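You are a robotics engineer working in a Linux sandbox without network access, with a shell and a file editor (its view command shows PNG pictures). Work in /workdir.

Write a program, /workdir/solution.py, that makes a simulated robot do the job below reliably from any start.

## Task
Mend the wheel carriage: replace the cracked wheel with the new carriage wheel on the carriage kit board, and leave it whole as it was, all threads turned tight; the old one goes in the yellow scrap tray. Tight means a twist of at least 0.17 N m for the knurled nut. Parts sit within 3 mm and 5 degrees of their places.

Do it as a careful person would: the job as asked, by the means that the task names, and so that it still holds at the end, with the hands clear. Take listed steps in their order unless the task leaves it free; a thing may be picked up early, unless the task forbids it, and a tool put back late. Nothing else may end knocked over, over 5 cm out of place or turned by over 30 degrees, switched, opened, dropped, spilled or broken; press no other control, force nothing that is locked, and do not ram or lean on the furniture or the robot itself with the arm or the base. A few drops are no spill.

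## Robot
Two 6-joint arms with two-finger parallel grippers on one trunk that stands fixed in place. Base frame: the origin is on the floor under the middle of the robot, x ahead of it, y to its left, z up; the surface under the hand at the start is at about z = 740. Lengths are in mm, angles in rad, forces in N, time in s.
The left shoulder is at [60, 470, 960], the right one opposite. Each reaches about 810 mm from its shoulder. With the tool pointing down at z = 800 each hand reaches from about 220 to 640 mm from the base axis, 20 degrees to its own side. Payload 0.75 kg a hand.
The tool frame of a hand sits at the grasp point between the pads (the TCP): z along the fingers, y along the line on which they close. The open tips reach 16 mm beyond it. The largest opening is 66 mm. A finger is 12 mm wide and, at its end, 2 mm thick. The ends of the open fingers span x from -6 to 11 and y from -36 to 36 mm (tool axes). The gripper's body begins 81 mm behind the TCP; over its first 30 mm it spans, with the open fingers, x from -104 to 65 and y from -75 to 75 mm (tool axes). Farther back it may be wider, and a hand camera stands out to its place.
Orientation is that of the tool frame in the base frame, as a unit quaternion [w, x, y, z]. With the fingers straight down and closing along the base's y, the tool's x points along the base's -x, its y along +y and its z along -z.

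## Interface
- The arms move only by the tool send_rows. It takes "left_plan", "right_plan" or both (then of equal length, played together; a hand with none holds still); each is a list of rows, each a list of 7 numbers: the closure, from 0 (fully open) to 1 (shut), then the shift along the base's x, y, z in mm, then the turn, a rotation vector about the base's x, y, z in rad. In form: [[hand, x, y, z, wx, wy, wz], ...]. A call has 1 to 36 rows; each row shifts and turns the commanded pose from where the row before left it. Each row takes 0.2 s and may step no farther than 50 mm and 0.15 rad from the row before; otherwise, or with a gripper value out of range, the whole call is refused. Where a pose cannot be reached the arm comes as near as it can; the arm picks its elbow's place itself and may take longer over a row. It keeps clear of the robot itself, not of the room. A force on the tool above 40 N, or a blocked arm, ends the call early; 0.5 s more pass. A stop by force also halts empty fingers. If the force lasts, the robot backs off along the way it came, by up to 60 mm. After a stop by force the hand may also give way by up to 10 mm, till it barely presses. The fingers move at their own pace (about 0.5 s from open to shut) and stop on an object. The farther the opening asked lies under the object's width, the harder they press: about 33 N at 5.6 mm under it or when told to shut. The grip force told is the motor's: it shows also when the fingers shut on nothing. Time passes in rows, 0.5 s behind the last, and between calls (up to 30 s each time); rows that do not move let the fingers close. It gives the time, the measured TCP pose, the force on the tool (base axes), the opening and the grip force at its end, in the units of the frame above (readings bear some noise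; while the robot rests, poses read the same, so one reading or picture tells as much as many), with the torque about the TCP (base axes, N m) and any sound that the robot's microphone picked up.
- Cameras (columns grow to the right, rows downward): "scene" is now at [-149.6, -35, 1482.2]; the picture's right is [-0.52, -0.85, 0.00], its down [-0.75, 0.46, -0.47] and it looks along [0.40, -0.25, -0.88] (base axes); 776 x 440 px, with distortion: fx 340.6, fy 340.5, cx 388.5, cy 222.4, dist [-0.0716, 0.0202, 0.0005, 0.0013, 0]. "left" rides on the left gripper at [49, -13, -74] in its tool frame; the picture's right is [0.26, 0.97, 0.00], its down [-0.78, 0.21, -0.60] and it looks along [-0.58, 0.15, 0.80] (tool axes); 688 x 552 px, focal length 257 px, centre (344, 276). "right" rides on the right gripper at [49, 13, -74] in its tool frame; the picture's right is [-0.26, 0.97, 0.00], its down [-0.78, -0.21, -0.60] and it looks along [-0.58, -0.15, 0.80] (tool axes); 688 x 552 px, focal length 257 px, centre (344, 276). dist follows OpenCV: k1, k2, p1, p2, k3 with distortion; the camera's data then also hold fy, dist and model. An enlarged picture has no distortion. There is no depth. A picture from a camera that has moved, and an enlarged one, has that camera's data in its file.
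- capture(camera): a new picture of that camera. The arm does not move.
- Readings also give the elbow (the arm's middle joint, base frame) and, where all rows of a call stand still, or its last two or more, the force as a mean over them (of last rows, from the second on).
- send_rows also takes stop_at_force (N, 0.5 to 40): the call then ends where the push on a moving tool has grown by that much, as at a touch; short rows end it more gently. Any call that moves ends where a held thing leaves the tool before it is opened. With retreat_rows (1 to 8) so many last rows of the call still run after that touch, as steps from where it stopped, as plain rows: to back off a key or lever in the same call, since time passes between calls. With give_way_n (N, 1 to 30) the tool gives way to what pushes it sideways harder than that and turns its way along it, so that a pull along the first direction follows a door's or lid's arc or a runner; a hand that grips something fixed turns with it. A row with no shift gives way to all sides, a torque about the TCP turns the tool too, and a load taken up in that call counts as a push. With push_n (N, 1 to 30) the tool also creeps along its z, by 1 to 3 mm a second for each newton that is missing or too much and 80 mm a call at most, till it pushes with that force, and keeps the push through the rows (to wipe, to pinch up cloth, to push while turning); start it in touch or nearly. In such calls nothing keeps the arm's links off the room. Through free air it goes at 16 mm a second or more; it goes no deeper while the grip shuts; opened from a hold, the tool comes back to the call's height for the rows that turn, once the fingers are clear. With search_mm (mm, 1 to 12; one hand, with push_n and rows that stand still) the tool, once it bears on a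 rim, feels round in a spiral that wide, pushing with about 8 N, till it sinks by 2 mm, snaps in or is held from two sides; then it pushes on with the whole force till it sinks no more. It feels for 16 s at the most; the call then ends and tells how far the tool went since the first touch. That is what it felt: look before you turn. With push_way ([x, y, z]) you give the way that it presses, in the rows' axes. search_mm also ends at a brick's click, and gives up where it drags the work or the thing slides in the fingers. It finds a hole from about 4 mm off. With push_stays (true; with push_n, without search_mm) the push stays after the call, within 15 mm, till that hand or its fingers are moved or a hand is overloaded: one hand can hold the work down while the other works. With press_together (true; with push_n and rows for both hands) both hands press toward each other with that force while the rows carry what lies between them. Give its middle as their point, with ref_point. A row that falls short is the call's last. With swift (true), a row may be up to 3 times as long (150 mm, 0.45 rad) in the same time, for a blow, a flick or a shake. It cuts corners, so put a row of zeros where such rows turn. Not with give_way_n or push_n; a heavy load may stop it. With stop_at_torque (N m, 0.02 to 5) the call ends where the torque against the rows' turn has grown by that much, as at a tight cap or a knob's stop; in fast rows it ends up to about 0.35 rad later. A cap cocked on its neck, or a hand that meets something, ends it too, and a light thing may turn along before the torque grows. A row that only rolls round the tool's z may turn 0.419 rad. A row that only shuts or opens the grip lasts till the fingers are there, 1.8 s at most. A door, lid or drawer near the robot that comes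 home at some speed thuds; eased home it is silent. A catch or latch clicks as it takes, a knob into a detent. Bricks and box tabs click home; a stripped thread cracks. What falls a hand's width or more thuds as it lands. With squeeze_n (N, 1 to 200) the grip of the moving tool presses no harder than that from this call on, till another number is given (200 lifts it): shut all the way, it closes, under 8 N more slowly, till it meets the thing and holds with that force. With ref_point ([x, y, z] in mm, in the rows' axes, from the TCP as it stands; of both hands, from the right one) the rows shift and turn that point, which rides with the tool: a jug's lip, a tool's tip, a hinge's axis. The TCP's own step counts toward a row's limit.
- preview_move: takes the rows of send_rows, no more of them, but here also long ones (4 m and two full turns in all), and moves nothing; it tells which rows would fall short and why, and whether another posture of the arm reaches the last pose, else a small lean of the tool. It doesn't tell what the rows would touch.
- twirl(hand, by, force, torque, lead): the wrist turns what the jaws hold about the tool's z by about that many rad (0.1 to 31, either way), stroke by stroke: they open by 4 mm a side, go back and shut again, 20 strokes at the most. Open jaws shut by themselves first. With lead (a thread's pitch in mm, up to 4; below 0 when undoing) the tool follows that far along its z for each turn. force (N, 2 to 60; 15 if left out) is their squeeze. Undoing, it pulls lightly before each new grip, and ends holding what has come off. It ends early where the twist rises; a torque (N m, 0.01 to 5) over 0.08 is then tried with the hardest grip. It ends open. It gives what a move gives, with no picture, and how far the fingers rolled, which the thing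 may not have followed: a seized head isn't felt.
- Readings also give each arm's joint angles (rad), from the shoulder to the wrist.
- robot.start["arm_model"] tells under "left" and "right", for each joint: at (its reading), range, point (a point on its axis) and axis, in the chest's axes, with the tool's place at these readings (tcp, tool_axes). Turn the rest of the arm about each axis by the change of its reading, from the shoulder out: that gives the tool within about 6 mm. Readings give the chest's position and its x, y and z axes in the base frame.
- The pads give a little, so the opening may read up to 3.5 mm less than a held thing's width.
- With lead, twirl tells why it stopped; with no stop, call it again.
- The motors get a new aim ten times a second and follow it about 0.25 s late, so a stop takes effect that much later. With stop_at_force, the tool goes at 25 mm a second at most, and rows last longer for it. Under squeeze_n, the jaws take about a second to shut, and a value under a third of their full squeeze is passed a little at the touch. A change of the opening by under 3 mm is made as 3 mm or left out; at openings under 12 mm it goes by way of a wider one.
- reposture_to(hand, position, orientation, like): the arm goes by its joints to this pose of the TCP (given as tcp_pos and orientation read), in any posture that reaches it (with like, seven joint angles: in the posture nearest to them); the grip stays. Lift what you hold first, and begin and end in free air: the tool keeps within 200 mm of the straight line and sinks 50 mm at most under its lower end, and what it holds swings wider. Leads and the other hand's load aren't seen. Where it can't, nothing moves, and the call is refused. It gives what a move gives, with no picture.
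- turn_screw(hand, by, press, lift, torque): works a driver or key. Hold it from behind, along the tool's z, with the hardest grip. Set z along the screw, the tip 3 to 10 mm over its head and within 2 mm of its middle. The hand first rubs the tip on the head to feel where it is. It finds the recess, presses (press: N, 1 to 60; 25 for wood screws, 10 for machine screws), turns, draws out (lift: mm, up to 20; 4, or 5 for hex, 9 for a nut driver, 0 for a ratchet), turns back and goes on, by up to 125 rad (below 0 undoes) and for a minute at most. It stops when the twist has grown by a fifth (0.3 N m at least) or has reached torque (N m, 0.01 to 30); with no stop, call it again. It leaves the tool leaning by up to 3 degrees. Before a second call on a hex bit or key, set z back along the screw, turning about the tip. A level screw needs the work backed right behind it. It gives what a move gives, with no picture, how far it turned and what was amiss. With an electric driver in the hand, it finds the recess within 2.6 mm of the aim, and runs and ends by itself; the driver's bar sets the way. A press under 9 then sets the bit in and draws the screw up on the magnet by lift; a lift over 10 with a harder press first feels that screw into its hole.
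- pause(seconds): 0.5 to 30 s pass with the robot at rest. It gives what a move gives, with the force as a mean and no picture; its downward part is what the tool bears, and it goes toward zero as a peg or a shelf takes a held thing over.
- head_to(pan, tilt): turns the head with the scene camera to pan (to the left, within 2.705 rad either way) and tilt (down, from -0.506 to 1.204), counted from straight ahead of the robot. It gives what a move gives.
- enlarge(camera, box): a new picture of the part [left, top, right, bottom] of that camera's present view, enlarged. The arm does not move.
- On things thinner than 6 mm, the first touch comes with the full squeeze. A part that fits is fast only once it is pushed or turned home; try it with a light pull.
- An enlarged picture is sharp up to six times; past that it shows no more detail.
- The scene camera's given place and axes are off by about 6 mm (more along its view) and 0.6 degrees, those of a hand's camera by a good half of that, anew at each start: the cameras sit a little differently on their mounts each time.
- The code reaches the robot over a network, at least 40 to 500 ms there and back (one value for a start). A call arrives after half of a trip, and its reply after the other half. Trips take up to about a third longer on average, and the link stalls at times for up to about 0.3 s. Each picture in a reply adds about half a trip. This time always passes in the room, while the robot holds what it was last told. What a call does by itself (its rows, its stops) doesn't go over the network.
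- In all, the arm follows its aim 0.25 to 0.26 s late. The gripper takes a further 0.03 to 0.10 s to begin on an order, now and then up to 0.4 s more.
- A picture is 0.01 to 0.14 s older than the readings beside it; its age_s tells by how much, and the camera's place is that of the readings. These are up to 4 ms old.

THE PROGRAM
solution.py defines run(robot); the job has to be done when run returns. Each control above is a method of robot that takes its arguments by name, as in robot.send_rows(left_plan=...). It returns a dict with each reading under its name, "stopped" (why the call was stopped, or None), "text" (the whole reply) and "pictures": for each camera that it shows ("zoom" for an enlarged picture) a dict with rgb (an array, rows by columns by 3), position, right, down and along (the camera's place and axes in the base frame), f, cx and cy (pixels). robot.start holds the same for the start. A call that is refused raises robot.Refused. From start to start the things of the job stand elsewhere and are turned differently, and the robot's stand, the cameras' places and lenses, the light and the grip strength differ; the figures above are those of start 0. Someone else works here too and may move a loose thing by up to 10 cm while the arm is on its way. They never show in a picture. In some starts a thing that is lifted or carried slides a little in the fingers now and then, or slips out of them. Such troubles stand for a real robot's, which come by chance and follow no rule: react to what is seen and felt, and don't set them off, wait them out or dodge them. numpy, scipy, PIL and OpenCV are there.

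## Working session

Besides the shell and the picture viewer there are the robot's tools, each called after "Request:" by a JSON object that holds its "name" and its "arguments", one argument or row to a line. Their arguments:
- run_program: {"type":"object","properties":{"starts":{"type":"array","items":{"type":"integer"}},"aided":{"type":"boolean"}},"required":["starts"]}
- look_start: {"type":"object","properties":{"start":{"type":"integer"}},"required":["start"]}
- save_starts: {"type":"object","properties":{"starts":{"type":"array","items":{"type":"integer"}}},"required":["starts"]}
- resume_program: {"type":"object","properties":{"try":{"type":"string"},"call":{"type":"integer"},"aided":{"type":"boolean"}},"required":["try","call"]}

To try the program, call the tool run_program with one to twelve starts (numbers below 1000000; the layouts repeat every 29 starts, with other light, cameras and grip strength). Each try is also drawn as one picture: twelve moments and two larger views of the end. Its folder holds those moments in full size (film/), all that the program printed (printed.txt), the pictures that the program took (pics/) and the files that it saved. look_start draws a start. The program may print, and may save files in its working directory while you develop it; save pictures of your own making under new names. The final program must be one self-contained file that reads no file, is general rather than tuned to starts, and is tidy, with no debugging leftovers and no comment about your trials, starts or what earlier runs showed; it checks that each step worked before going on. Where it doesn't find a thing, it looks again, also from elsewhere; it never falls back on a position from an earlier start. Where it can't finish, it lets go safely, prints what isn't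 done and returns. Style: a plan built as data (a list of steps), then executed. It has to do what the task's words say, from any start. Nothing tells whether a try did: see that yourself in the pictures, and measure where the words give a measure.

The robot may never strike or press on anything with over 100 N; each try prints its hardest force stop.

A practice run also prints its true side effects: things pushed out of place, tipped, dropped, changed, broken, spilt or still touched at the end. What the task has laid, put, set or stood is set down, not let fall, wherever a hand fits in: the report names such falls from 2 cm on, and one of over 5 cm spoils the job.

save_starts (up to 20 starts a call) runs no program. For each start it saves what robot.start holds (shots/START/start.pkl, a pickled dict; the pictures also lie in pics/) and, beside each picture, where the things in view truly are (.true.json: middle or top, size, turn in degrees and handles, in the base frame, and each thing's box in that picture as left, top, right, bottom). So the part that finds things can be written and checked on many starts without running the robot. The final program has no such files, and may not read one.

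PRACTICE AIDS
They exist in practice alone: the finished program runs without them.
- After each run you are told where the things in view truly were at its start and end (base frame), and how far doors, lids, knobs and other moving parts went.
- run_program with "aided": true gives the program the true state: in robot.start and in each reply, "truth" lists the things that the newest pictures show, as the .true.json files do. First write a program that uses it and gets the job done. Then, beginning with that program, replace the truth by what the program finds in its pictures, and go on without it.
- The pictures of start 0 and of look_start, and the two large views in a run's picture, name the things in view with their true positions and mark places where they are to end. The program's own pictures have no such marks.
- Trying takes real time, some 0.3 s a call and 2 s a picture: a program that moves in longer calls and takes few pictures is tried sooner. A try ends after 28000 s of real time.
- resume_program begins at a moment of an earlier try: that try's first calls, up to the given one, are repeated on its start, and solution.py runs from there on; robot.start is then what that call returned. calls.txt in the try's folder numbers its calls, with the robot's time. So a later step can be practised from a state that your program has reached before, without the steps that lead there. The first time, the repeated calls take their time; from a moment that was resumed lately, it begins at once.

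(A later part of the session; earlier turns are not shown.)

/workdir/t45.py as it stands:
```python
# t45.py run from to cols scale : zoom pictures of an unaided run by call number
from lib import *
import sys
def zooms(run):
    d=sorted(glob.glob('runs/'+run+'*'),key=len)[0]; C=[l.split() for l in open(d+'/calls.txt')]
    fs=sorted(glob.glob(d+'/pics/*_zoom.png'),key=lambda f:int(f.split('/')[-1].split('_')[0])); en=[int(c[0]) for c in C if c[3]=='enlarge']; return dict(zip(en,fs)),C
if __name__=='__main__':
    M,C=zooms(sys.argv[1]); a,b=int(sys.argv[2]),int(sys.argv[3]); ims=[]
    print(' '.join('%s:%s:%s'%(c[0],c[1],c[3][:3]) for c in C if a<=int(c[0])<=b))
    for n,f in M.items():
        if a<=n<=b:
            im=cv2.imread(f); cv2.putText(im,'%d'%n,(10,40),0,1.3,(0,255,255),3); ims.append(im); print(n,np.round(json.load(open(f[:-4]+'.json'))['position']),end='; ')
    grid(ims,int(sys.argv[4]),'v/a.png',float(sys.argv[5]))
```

Request:
{"name": "run_program", "arguments": {
  "starts": [123,124,125,126,127,128,129,130,131,132,133,134]
}}

```text
start 123: the program ran to its end; ended at 1223 s after 604 calls; force stops 0; side effects: none; picture: runs/053_start123/film.png
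truly, at the start (base frame, mm): carriage plate middle [465.0, -54.0, 776.0], turned -59.0 degrees; carriage wheel middle [366.0, -160.0, 766.0], turned -93.0 degrees; carriage cover middle [465.0, -54.0, 789.0], turned -59.0 degrees; knurled nut middle [439.0, -14.0, 792.0], turned -59.0 degrees; knurled nut middle [490.0, -95.0, 792.0], turned -59.0 degrees; cracked wheel middle [448.0, -64.0, 772.0], turned -59.0 degrees; yellow scrap tray top [304.0, -29.0, 756.0], turned -30.0 degrees; scrap tray middle [304.0, -29.0, 765.0], turned -30.0 degrees; carriage kit board middle [412.0, -22.0, 752.0], turned -93.0 degrees; leaflet middle [709.0, -150.0, 873.0], turned -94.0 degrees
truly, at the end (base frame, mm): carriage plate middle [466.0, -51.0, 776.0], turned -58.0 degrees; carriage wheel middle [450.0, -61.0, 772.0], turned -67.0 degrees; carriage cover middle [467.0, -51.0, 789.0], turned -58.0 degrees; knurled nut middle [441.0, -10.0, 792.0], turned 44.0 degrees; knurled nut middle [492.0, -92.0, 792.0], turned 34.0 degrees; cracked wheel middle [301.0, -32.0, 761.0], turned -43.0 degrees; yellow scrap tray top [304.0, -29.0, 756.0], turned -30.0 degrees; scrap tray middle [304.0, -29.0, 765.0], turned -30.0 degrees
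The carriage is mended and the cracked wheel lies in the scrap tray.

start 124: the program ran to its end; ended at 1210 s after 604 calls; force stops 0; side effects: none; picture: runs/053_start124/film.png
truly, at the start (base frame, mm): carriage plate middle [373.0, -61.0, 776.0], turned -46.0 degrees; carriage wheel middle [374.0, -160.0, 766.0], turned -86.0 degrees; carriage cover middle [373.0, -61.0, 789.0], turned -46.0 degrees; knurled nut middle [339.0, -27.0, 792.0], turned -46.0 degrees; knurled nut middle [406.0, -96.0, 792.0], turned -46.0 degrees; cracked wheel middle [359.0, -74.0, 772.0], turned -46.0 degrees; yellow scrap tray top [353.0, -248.0, 756.0], turned -14.0 degrees; scrap tray middle [353.0, -248.0, 765.0], turned -14.0 degrees; carriage kit board middle [405.0, -17.0, 752.0], turned -86.0 degrees
truly, at the end (base frame, mm): carriage plate middle [364.0, -67.0, 776.0], turned -45.0 degrees; carriage wheel middle [363.0, -40.0, 772.0], turned -45.0 degrees; carriage wheel middle [351.0, -80.0, 772.0], turned -80.0 degrees; carriage cover middle [365.0, -67.0, 789.0], turned -45.0 degrees; knurled nut middle [331.0, -33.0, 792.0], turned 54.0 degrees; knurled nut middle [398.0, -101.0, 792.0], turned 64.0 degrees; cracked wheel middle [349.0, -252.0, 761.0], turned -60.0 degrees; yellow scrap tray top [353.0, -248.0, 756.0], turned -14.0 degrees; scrap tray middle [353.0, -248.0, 765.0], turned -14.0 degrees
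Trying to tighten the first nut: what the fingers held has slipped
The carriage is mended and the cracked wheel lies in the scrap tray.

start 125: the program ran to its end; ended at 1017 s after 634 calls; force stops 0; side effects: none; picture: runs/053_start125/film.png
truly, at the start (base frame, mm): carriage plate middle [442.0, 41.0, 776.0], turned -97.0 degrees; carriage wheel middle [347.0, -220.0, 766.0], turned -91.0 degrees; carriage cover middle [442.0, 41.0, 789.0], turned -97.0 degrees; knurled nut middle [448.0, 88.0, 792.0], turned -97.0 degrees; knurled nut middle [437.0, -7.0, 792.0], turned -97.0 degrees; cracked wheel middle [424.0, 43.0, 772.0], turned -97.0 degrees; yellow scrap tray top [428.0, -216.0, 756.0], turned -122.0 degrees; carriage kit board middle [390.0, -81.0, 752.0], turned -91.0 degrees; scrap tray middle [428.0, -216.0, 765.0], turned -122.0 degrees; leaflet middle [694.0, 32.0, 873.0], turned -84.0 degrees
truly, at the end (base frame, mm): carriage plate middle [443.0, 44.0, 776.0], turned -97.0 degrees; carriage wheel middle [424.0, 46.0, 772.0], turned -12.0 degrees; carriage cover middle [443.0, 43.0, 789.0], turned -97.0 degrees; knurled nut middle [448.0, 91.0, 792.0], turned 14.0 degrees; knurled nut middle [437.0, -4.0, 792.0], turned -43.0 degrees; cracked wheel middle [423.0, -217.0, 761.0], turned -111.0 degrees; yellow scrap tray top [429.0, -216.0, 756.0], turned -122.0 degrees; scrap tray middle [429.0, -216.0, 765.0], turned -122.0 degrees; carriage kit board middle [390.0, -81.0, 752.0], turned -91.0 degrees
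The carriage is mended and the cracked wheel lies in the scrap tray.

start 126: the program ran to its end; ended at 884 s after 536 calls; force stops 0; side effects: none; picture: runs/053_start126/film.png
truly, at the start (base frame, mm): carriage plate middle [486.0, -191.0, 776.0], turned -92.0 degrees; carriage wheel middle [377.0, -242.0, 766.0], turned -88.0 degrees; carriage cover middle [486.0, -191.0, 789.0], turned -92.0 degrees; knurled nut middle [488.0, -143.0, 792.0], turned -92.0 degrees; knurled nut middle [485.0, -239.0, 792.0], turned -92.0 degrees; cracked wheel middle [467.0, -190.0, 772.0], turned -92.0 degrees; yellow scrap tray top [341.0, -122.0, 756.0], turned 120.0 degrees; scrap tray middle [341.0, -122.0, 765.0], turned 120.0 degrees; carriage kit board middle [412.0, -100.0, 752.0], turned -88.0 degrees; microfibre cloth middle [605.0, -609.0, 762.0], its own corners [[598.0, -583.0, 741.0], [566.0, -686.0, 741.0], [697.0, -632.0, 741.0], [665.0, -502.0, 741.0]], 21% lying open
truly, at the end (base frame, mm): carriage plate middle [478.0, -195.0, 776.0], turned -84.0 degrees; carriage wheel middle [459.0, -197.0, 772.0], turned -71.0 degrees; carriage cover middle [478.0, -194.0, 789.0], turned -84.0 degrees; knurled nut middle [473.0, -147.0, 792.0], turned 29.0 degrees; knurled nut middle [483.0, -242.0, 792.0], turned 10.0 degrees; cracked wheel middle [337.0, -129.0, 761.0], turned -72.0 degrees; yellow scrap tray top [341.0, -122.0, 756.0], turned 120.0 degrees; scrap tray middle [341.0, -122.0, 765.0], turned 120.0 degrees; carriage kit board middle [413.0, -100.0, 752.0], turned -88.0 degrees
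Trying to put the cover back: the cover is not where it should be
The carriage is mended and the cracked wheel lies in the scrap tray.

start 127: the program ran to its end; ended at 1118 s after 658 calls; force stops 0; side effects: none; picture: runs/053_start127/film.png
truly, at the start (base frame, mm): carriage plate middle [391.0, 81.0, 776.0], turned -46.0 degrees; carriage wheel middle [390.0, 108.0, 772.0], turned -46.0 degrees; carriage wheel middle [418.0, 79.0, 772.0], turned -46.0 degrees; carriage wheel middle [365.0, -175.0, 766.0], turned -91.0 degrees; carriage cover middle [391.0, 81.0, 789.0], turned -46.0 degrees; knurled nut middle [358.0, 115.0, 792.0], turned -46.0 degrees; knurled nut middle [425.0, 47.0, 792.0], turned -46.0 degrees; cracked wheel middle [378.0, 67.0, 772.0], turned -46.0 degrees; yellow scrap tray top [414.0, -92.0, 756.0], turned 64.0 degrees; scrap tray middle [414.0, -92.0, 765.0], turned 64.0 degrees; carriage kit board middle [408.0, -35.0, 752.0], turned -91.0 degrees
truly, at the end (base frame, mm): carriage plate middle [393.0, 79.0, 776.0], turned -45.0 degrees; carriage wheel middle [391.0, 106.0, 772.0], turned -45.0 degrees; carriage wheel middle [419.0, 77.0, 772.0], turned -45.0 degrees; carriage wheel middle [379.0, 66.0, 772.0], turned -86.0 degrees; carriage cover middle [392.0, 79.0, 789.0], turned -45.0 degrees; knurled nut middle [359.0, 113.0, 792.0], turned 34.0 degrees; knurled nut middle [427.0, 45.0, 792.0], turned -132.0 degrees; cracked wheel middle [408.0, -95.0, 761.0], turned -27.0 degrees; yellow scrap tray top [414.0, -93.0, 756.0], turned 64.0 degrees; scrap tray middle [414.0, -93.0, 765.0], turned 64.0 degrees
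Trying to take off the second nut: what the fingers held has slipped
Trying to take off the second nut: the second nut is not where it should be
The carriage is mended and the cracked wheel lies in the scrap tray.

start 128: the program ran to its end; ended at 947 s after 587 calls; force stops 0; side effects: none; picture: runs/053_start128/film.png
truly, at the start (base frame, mm): carriage plate middle [462.0, -64.0, 776.0], turned -76.0 degrees; carriage wheel middle [362.0, -192.0, 766.0], turned -91.0 degrees; carriage cover middle [462.0, -64.0, 789.0], turned -76.0 degrees; knurled nut middle [450.0, -18.0, 792.0], turned -76.0 degrees; knurled nut middle [473.0, -111.0, 792.0], turned -76.0 degrees; cracked wheel middle [443.0, -69.0, 772.0], turned -76.0 degrees; yellow scrap tray top [328.0, -274.0, 756.0], turned 23.0 degrees; scrap tray middle [328.0, -274.0, 765.0], turned 23.0 degrees; carriage kit board middle [406.0, -53.0, 752.0], turned -91.0 degrees; microfibre cloth middle [605.0, -609.0, 762.0], its own corners [[598.0, -582.0, 741.0], [566.0, -686.0, 741.0], [697.0, -631.0, 741.0], [665.0, -501.0, 741.0]], 21% lying open; leaflet middle [706.0, -29.0, 873.0], turned -90.0 degrees
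truly, at the end (base frame, mm): carriage plate middle [462.0, -64.0, 776.0], turned -76.0 degrees; carriage wheel middle [485.0, -79.0, 772.0], turned -76.0 degrees; carriage wheel middle [444.0, -69.0, 772.0], turned -142.0 degrees; carriage cover middle [462.0, -64.0, 789.0], turned -76.0 degrees; knurled nut middle [451.0, -18.0, 792.0], turned 38.0 degrees; knurled nut middle [474.0, -111.0, 792.0], turned -12.0 degrees; cracked wheel middle [327.0, -272.0, 761.0], turned -87.0 degrees; yellow scrap tray top [329.0, -273.0, 756.0], turned 23.0 degrees; scrap tray middle [329.0, -273.0, 765.0], turned 23.0 degrees
The carriage is mended and the cracked wheel lies in the scrap tray.

start 129: the program ran to its end; ended at 967 s after 589 calls; force stops 0; side effects: none; picture: runs/053_start129/film.png
truly, at the start (base frame, mm): carriage plate middle [473.0, 60.0, 776.0], turned -48.0 degrees; carriage wheel middle [473.0, 87.0, 772.0], turned -48.0 degrees; carriage wheel middle [383.0, -189.0, 766.0], turned -94.0 degrees; carriage cover middle [473.0, 60.0, 789.0], turned -48.0 degrees; knurled nut middle [441.0, 95.0, 792.0], turned -48.0 degrees; knurled nut middle [505.0, 24.0, 792.0], turned -48.0 degrees; cracked wheel middle [459.0, 47.0, 772.0], turned -48.0 degrees; yellow scrap tray top [327.0, -68.0, 756.0], turned 147.0 degrees; scrap tray middle [327.0, -68.0, 765.0], turned 147.0 degrees; carriage kit board middle [433.0, -52.0, 752.0], turned -94.0 degrees
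truly, at the end (base frame, mm): carriage plate middle [474.0, 58.0, 776.0], turned -48.0 degrees; carriage wheel middle [474.0, 85.0, 772.0], turned -48.0 degrees; carriage wheel middle [501.0, 56.0, 772.0], turned -48.0 degrees; carriage wheel middle [460.0, 46.0, 772.0], turned -160.0 degrees; carriage cover middle [474.0, 58.0, 789.0], turned -48.0 degrees; knurled nut middle [442.0, 94.0, 792.0], turned 34.0 degrees; knurled nut middle [506.0, 23.0, 792.0], turned 31.0 degrees; cracked wheel middle [325.0, -62.0, 761.0], turned -64.0 degrees; yellow scrap tray top [328.0, -69.0, 756.0], turned 147.0 degrees; scrap tray middle [328.0, -69.0, 765.0], turned 147.0 degrees
The carriage is mended and the cracked wheel lies in the scrap tray.

start 130: the program ran to its end; ended at 1025 s after 643 calls; force stops 0; side effects: none; picture: runs/053_start130/film.png
truly, at the start (base frame, mm): carriage plate middle [469.0, 57.0, 776.0], turned -92.0 degrees; carriage wheel middle [377.0, -186.0, 766.0], turned -90.0 degrees; carriage cover middle [469.0, 57.0, 789.0], turned -92.0 degrees; knurled nut middle [470.0, 105.0, 792.0], turned -92.0 degrees; knurled nut middle [467.0, 9.0, 792.0], turned -92.0 degrees; cracked wheel middle [450.0, 57.0, 772.0], turned -92.0 degrees; yellow scrap tray top [286.0, -167.0, 756.0], turned 86.0 degrees; scrap tray middle [286.0, -167.0, 765.0], turned 86.0 degrees; carriage kit board middle [416.0, -46.0, 752.0], turned -90.0 degrees; leaflet middle [711.0, -8.0, 873.0], turned -85.0 degrees
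truly, at the end (base frame, mm): carriage plate middle [469.0, 57.0, 776.0], turned -91.0 degrees; carriage wheel middle [451.0, 57.0, 772.0], turned 7.0 degrees; carriage cover middle [470.0, 57.0, 789.0], turned -91.0 degrees; knurled nut middle [471.0, 105.0, 792.0], turned -4.0 degrees; knurled nut middle [468.0, 9.0, 792.0], turned -6.0 degrees; cracked wheel middle [283.0, -171.0, 761.0], turned -70.0 degrees; yellow scrap tray top [287.0, -167.0, 756.0], turned 86.0 degrees; scrap tray middle [287.0, -167.0, 765.0], turned 86.0 degrees
The carriage is mended and the cracked wheel lies in the scrap tray.

start 131: the program ran to its end; ended at 1082 s after 610 calls; force stops 0; side effects: none; picture: runs/053_start131/film.png
truly, at the start (base frame, mm): carriage plate middle [416.0, 91.0, 776.0], turned -116.0 degrees; carriage wheel middle [367.0, -141.0, 766.0], turned -85.0 degrees; carriage cover middle [416.0, 91.0, 789.0], turned -116.0 degrees; knurled nut middle [437.0, 134.0, 792.0], turned -116.0 degrees; knurled nut middle [395.0, 48.0, 792.0], turned -116.0 degrees; cracked wheel middle [399.0, 99.0, 772.0], turned -116.0 degrees; yellow scrap tray top [446.0, -82.0, 756.0], turned -49.0 degrees; scrap tray middle [446.0, -82.0, 765.0], turned -49.0 degrees; carriage kit board middle [395.0, 2.0, 752.0], turned -85.0 degrees; leaflet middle [704.0, -19.0, 873.0], turned -89.0 degrees
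truly, at the end (base frame, mm): carriage plate middle [415.0, 95.0, 776.0], turned -123.0 degrees; carriage wheel middle [399.0, 106.0, 772.0], turned -90.0 degrees; carriage cover middle [415.0, 95.0, 789.0], turned -124.0 degrees; knurled nut middle [442.0, 135.0, 792.0], turned -39.0 degrees; knurled nut middle [389.0, 55.0, 792.0], turned -48.0 degrees; cracked wheel middle [443.0, -85.0, 761.0], turned -166.0 degrees; yellow scrap tray top [446.0, -82.0, 756.0], turned -49.0 degrees; scrap tray middle [446.0, -82.0, 765.0], turned -49.0 degrees
The carriage is mended and the cracked wheel lies in the scrap tray.

start 132: the program ran to its end; ended at 1060 s after 556 calls; force stops 0; side effects: none; picture: runs/053_start132/film.png
truly, at the start (base frame, mm): carriage plate middle [335.0, -125.0, 776.0], turned -80.0 degrees; carriage wheel middle [369.0, -252.0, 766.0], turned -89.0 degrees; carriage cover middle [335.0, -125.0, 789.0], turned -80.0 degrees; knurled nut middle [327.0, -78.0, 792.0], turned -80.0 degrees; knurled nut middle [343.0, -172.0, 792.0], turned -80.0 degrees; cracked wheel middle [316.0, -128.0, 772.0], turned -80.0 degrees; yellow scrap tray top [482.0, -238.0, 756.0], turned 64.0 degrees; carriage kit board middle [406.0, -112.0, 752.0], turned -89.0 degrees; scrap tray middle [482.0, -238.0, 765.0], turned 64.0 degrees; microfibre cloth middle [605.0, -609.0, 762.0], its own corners [[598.0, -583.0, 741.0], [566.0, -686.0, 741.0], [697.0, -632.0, 741.0], [665.0, -502.0, 741.0]], 21% lying open; leaflet middle [701.0, 57.0, 873.0], turned -82.0 degrees
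truly, at the end (base frame, mm): carriage plate middle [335.0, -125.0, 776.0], turned -80.0 degrees; carriage wheel middle [317.0, -129.0, 772.0], turned -141.0 degrees; carriage cover middle [336.0, -125.0, 789.0], turned -80.0 degrees; knurled nut middle [327.0, -78.0, 792.0], turned -7.0 degrees; knurled nut middle [343.0, -173.0, 792.0], turned 20.0 degrees; cracked wheel middle [475.0, -240.0, 761.0], turned -105.0 degrees; yellow scrap tray top [482.0, -238.0, 756.0], turned 64.0 degrees; scrap tray middle [482.0, -238.0, 765.0], turned 64.0 degrees; carriage kit board middle [406.0, -111.0, 752.0], turned -89.0 degrees
The carriage is mended and the cracked wheel lies in the scrap tray.

start 133: the program ran to its end; ended at 1149 s after 676 calls; force stops 0; side effects: none; picture: runs/053_start133/film.png
truly, at the start (base frame, mm): carriage plate middle [407.0, -53.0, 776.0], turned -91.0 degrees; carriage wheel middle [443.0, -189.0, 766.0], turned -90.0 degrees; carriage cover middle [407.0, -53.0, 789.0], turned -91.0 degrees; knurled nut middle [408.0, -5.0, 792.0], turned -91.0 degrees; knurled nut middle [407.0, -101.0, 792.0], turned -91.0 degrees; cracked wheel middle [388.0, -53.0, 772.0], turned -91.0 degrees; yellow scrap tray top [576.0, -6.0, 756.0], turned -4.0 degrees; carriage kit board middle [484.0, -50.0, 752.0], turned -90.0 degrees; scrap tray middle [576.0, -6.0, 765.0], turned -4.0 degrees; leaflet middle [765.0, -37.0, 873.0], turned -91.0 degrees
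truly, at the end (base frame, mm): carriage plate middle [408.0, -52.0, 776.0], turned -90.0 degrees; carriage wheel middle [389.0, -51.0, 772.0], turned 9.0 degrees; carriage cover middle [408.0, -52.0, 789.0], turned -90.0 degrees; knurled nut middle [409.0, -4.0, 792.0], turned 12.0 degrees; knurled nut middle [408.0, -100.0, 792.0], turned 11.0 degrees; cracked wheel middle [576.0, -1.0, 761.0], turned -96.0 degrees; yellow scrap tray top [579.0, -2.0, 756.0], turned -4.0 degrees; solder station middle [8.0, -740.0, 918.0], turned 90.0 degrees
truly, parts that move: solder station heat knob turns from 0 (shut) to 270 (open) degrees: 0 at the start, 0 to 0 on the way, 0 at the end
Trying to put the first nut back: the first nut is not where it should be
Trying to put the first nut back: the first nut is not where it was
Trying to put the first nut back: the first nut is not where it was
Trying to put the first nut back: the first nut is not where it was
The carriage is mended and the cracked wheel lies in the scrap tray.

start 134: the program ran to its end; ended at 1032 s after 609 calls; force stops 0; side effects: none; picture: runs/053_start134/film.png
truly, at the start (base frame, mm): carriage plate middle [463.0, 75.0, 776.0], turned -110.0 degrees; carriage wheel middle [402.0, -209.0, 766.0], turned -86.0 degrees; carriage cover middle [463.0, 75.0, 789.0], turned -110.0 degrees; knurled nut middle [479.0, 120.0, 792.0], turned -110.0 degrees; knurled nut middle [447.0, 30.0, 792.0], turned -110.0 degrees; cracked wheel middle [445.0, 81.0, 772.0], turned -110.0 degrees; yellow scrap tray top [344.0, -46.0, 756.0], turned -90.0 degrees; scrap tray middle [344.0, -46.0, 765.0], turned -90.0 degrees; carriage kit board middle [433.0, -66.0, 752.0], turned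 -86.0 degrees
truly, at the end (base frame, mm): carriage plate middle [466.0, 74.0, 776.0], turned -110.0 degrees; carriage wheel middle [448.0, 80.0, 772.0], turned -119.0 degrees; carriage cover middle [466.0, 73.0, 789.0], turned -110.0 degrees; knurled nut middle [482.0, 119.0, 792.0], turned 38.0 degrees; knurled nut middle [449.0, 29.0, 792.0], turned 0.0 degrees; cracked wheel middle [342.0, -42.0, 761.0], turned -135.0 degrees; yellow scrap tray top [344.0, -47.0, 756.0], turned -90.0 degrees; scrap tray middle [344.0, -47.0, 765.0], turned -90.0 degrees
The carriage is mended and the cracked wheel lies in the scrap tray.
```

```bash
cd /workdir && cat t43.py && head -5 runs/053_start127/calls.txt && tail -40 runs/053_start127/calls.txt | cut -c1-220
```

```text
# last zoom pictures before each recovery in an unaided run
from lib import *
import sys
ims=[]
for run in sys.argv[2:]:
    d=sorted(glob.glob('runs/'+run+'*'),key=len)[0]; C=[l.split() for l in open(d+'/calls.txt')]
    fs=sorted(glob.glob(d+'/pics/*_zoom.png'),key=lambda f:int(f.split('/')[-1].split('_')[0])); en=[int(c[0]) for c in C if c[3]=='enlarge']; M=dict(zip(en,fs)); last=0
    for i,c in enumerate(C):
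        if c[3]=='head_to' and i>5:
            if i-last>12:
                ns=[n for n in en if n<int(c[0])][-int(sys.argv[1]):]; print(run,c[:2],ns,[x[3][:4] for x in C[i-12:i]])
                for n in ns:
                    im=cv2.imread(M[n]); cv2.putText(im,'%s %d'%(run[-3:],n),(10,40),0,1.3,(0,255,255),3); ims.append(im)
            last=i
grid(ims,int(sys.argv[1]),'v/a.png',0.45)
1 1.7 s reposture_to
2 3.8 s reposture_to
3 5.0 s head_to
4 5.1 s enlarge
5 10.2 s send_rows
619 1058.6 s send_rows
620 1059.6 s send_rows
621 1061.2 s send_rows
622 1062.2 s send_rows
623 1063.5 s send_rows
624 1065.2 s send_rows
625 1067.0 s send_rows
626 1067.9 s reposture_to
627 1075.5 s send_rows
628 1075.7 s enlarge
629 1077.5 s send_rows
630 1077.7 s enlarge
631 1080.7 s send_rows
632 1082.4 s send_rows
633 1082.5 s enlarge
634 1084.7 s send_rows
635 1086.3 s send_rows
636 1086.5 s enlarge
637 1087.7 s send_rows
638 1089.9 s send_rows
639 1090.0 s enlarge
640 1091.8 s send_rows
641 1094.4 s send_rows
642 1094.6 s enlarge
643 1096.3 s send_rows
644 1098.2 s send_rows
645 1100.0 s send_rows
646 1101.7 s send_rows
647 1103.6 s send_rows
648 1106.4 s send_rows
649 1106.6 s enlarge
650 1108.7 s send_rows
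651 1108.9 s enlarge
652 1110.6 s send_rows
653 1110.7 s enlarge
654 1114.0 s send_rows
655 1114.2 s enlarge
656 1115.3 s send_rows
657 1115.4 s enlarge
658 1118.1 s reposture_to
```

View /workdir/runs/053_start127/film.png

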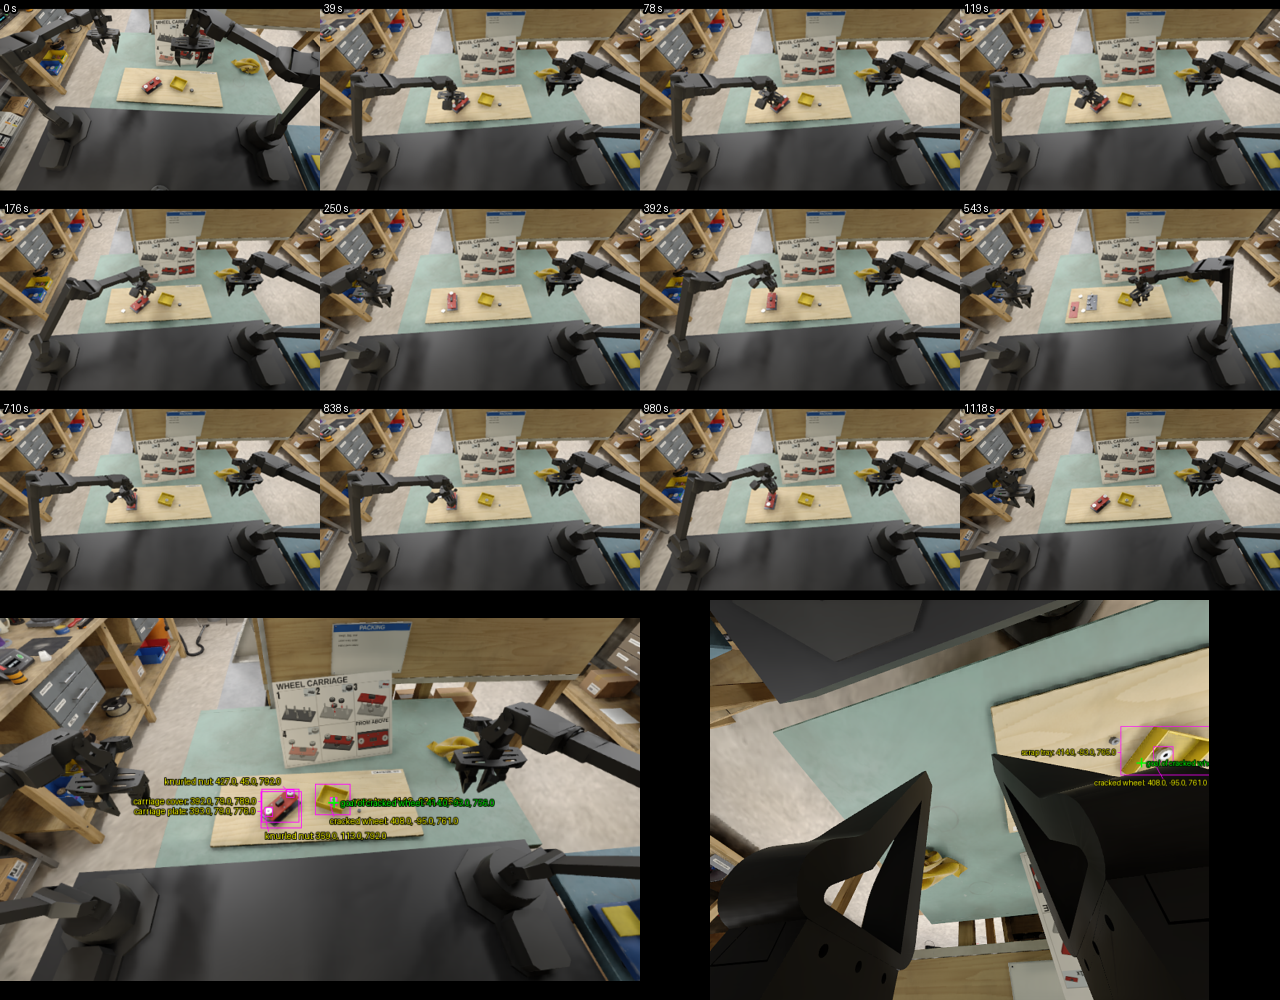

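```bash
cd /workdir; python3 t43.py 4 053_start124 053_start126 053_start127 053_start133
```

```text
053_start124 ['394', '815.9'] [366, 377, 381, 385] ['send', 'send', 'send', 'enla', 'send', 'send', 'send', 'send', 'send', 'repo', 'send', 'repo']
053_start126 ['257', '427.4'] [243, 246, 249, 253] ['send', 'enla', 'send', 'send', 'enla', 'send', 'send', 'send', 'enla', 'repo', 'send', 'repo']
053_start127 ['110', '204.4'] [83, 86, 92, 99] ['send', 'enla', 'send', 'send', 'send', 'send', 'send', 'send', 'send', 'send', 'repo', 'repo']
053_start127 ['143', '252.3'] [129, 132, 134, 139] ['send', 'enla', 'send', 'enla', 'send', 'send', 'send', 'send', 'enla', 'send', 'repo', 'repo']
053_start133 ['311', '516.9'] [298, 301, 303, 307] ['send', 'send', 'enla', 'send', 'enla', 'send', 'send', 'send', 'enla', 'repo', 'send', 'repo']
053_start133 ['333', '562.3'] [324, 326, 328, 330] ['send', 'enla', 'send', 'enla', 'send', 'enla', 'send', 'enla', 'send', 'enla', 'repo', 'repo']
```

View /workdir/v/a.png

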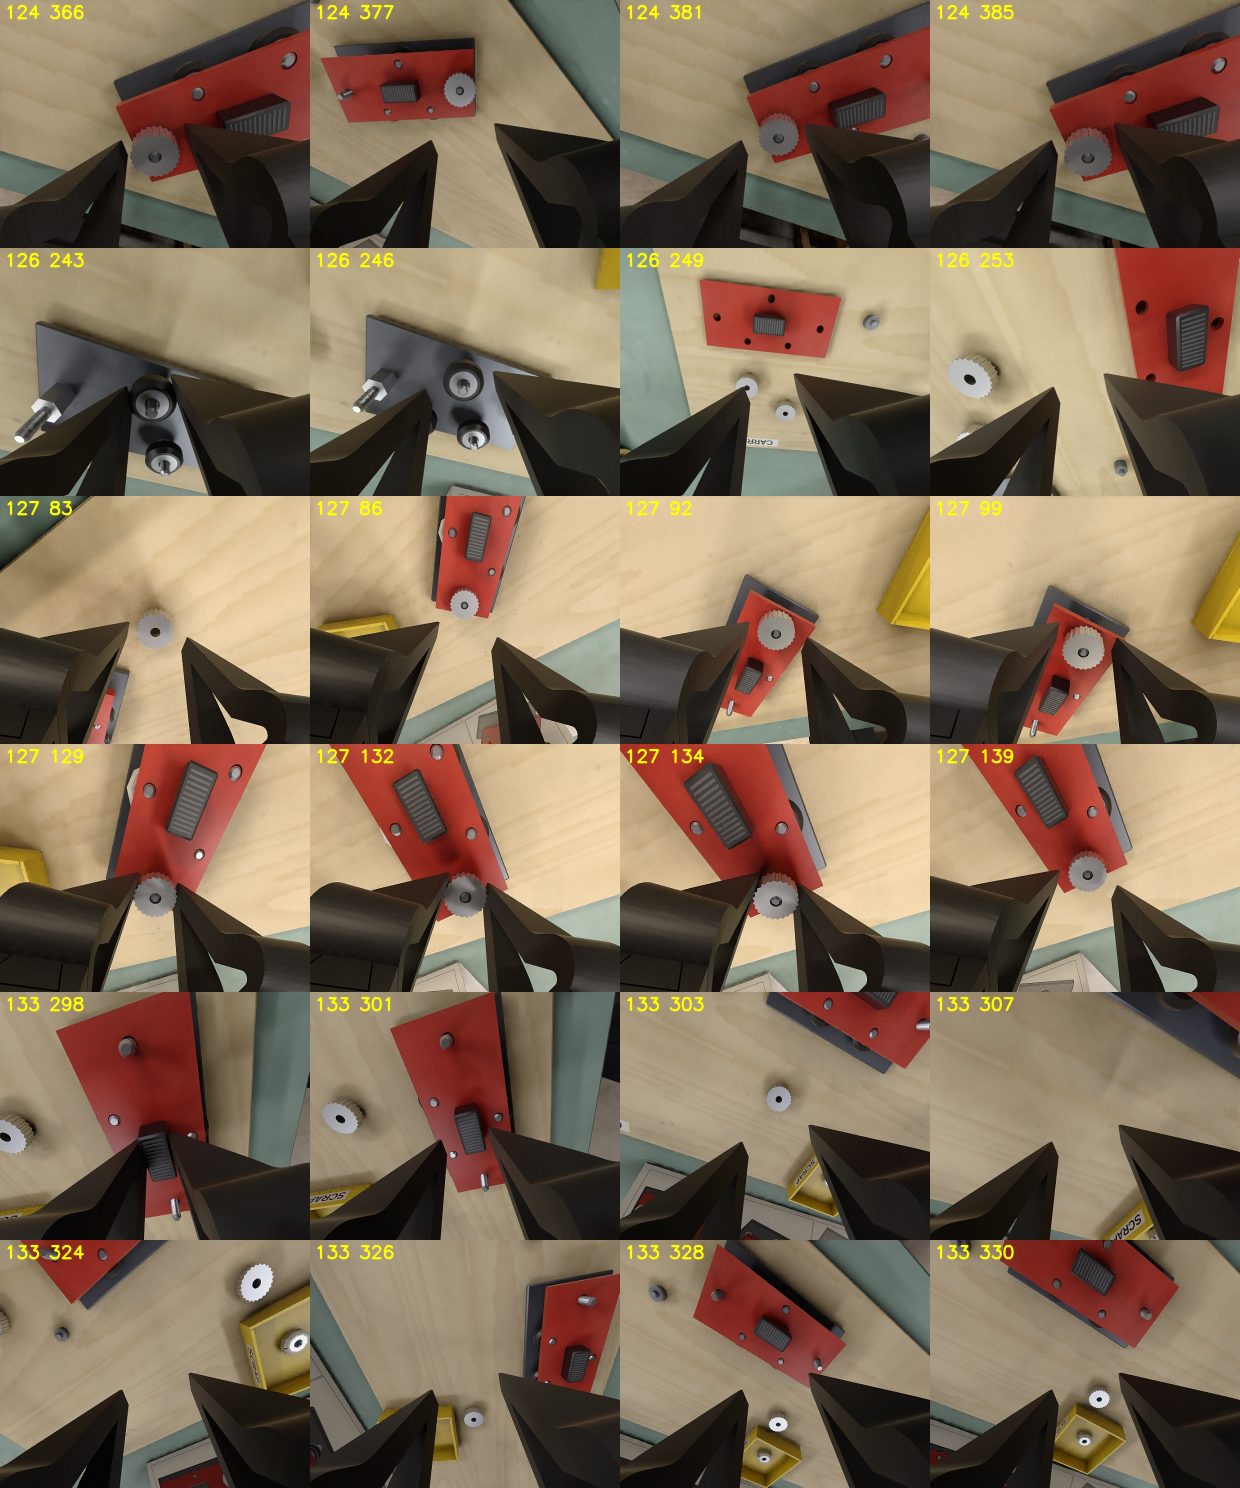

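```bash
cd /workdir && python3 t45.py 053_start133 311 392 6 0.37
```

```text
311:516.9:hea 312:517.0:enl 313:518.8:hea 314:518.9:enl 315:523.9:sen 316:524.0:enl 317:528.5:sen 318:528.6:enl 319:535.1:sen 320:535.2:enl 321:539.5:sen 322:539.6:enl 323:543.8:sen 324:543.9:enl 325:550.4:sen 326:550.5:enl 327:554.7:sen 328:554.8:enl 329:557.5:sen 330:557.6:enl 331:558.7:rep 332:561.2:rep 333:562.3:hea 334:562.4:enl 335:564.3:hea 336:564.4:enl 337:569.5:sen 338:569.6:enl 339:574.0:sen 340:574.1:enl 341:576.8:sen 342:576.9:enl 343:579.5:sen 344:579.7:enl 345:580.6:rep 346:583.0:rep 347:584.1:hea 348:584.2:enl 349:586.1:hea 350:586.2:enl 351:591.1:sen 352:591.2:enl 353:595.5:sen 354:595.6:enl 355:601.7:sen 356:601.8:enl 357:604.2:sen 358:604.3:enl 359:605.3:rep 360:607.8:rep 361:608.9:hea 362:609.0:enl 363:610.7:hea 364:610.9:enl 365:615.8:sen 366:615.9:enl 367:620.2:sen 368:620.3:enl 369:623.1:sen 370:623.3:enl 371:625.7:sen 372:625.8:enl 373:630.7:sen 374:632.3:sen 375:633.9:sen 376:635.7:sen 377:635.9:enl 378:638.1:sen 379:640.0:sen 380:640.1:enl 381:641.8:sen 382:642.8:sen 383:647.5:sen 384:647.6:enl 385:650.5:sen 386:650.6:enl 387:652.6:sen 388:652.7:enl 389:654.4:sen 390:656.2:sen 391:658.3:sen 392:659.9:sen
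312 [-130.   -6. 1493.]; 314 [-130.   -6. 1493.]; 316 [424. -99. 954.]; 318 [428. -54. 955.]; 320 [ 463. -131.  949.]; 322 [ 456. -136.  956.]; 324 [465. -87. 956.]; 326 [ 492. -167.  952.]; 328 [ 379. -106.  957.]; 330 [415. -92. 958.]; 334 [-130.   -6. 1493.]; 336 [-130.   -6. 1493.]; 338 [418. -95. 954.]; 340 [420. -45. 957.]; 342 [376. -68. 957.]; 344 [413. -52. 956.]; 348 [-130.   -6. 1493.]; 350 [-130.   -6. 1493.]; 352 [417. -93. 956.]; 354 [417. -46. 958.]; 356 [ 408. -131.  953.]; 358 [ 447. -119.  957.]; 362 [-130.   -6. 1493.]; 364 [-130.   -6. 1493.]; 366 [416. -93. 956.]; 368 [418. -45. 954.]; 370 [392. -43. 954.]; 372 [430. -30. 959.]; 377 [451. -57. 863.]; 380 [452. -58. 840.]; 384 [451. -59. 891.]; 386 [ 438. -108.  884.]; 388 [ 437. -109.  854.]; 
```

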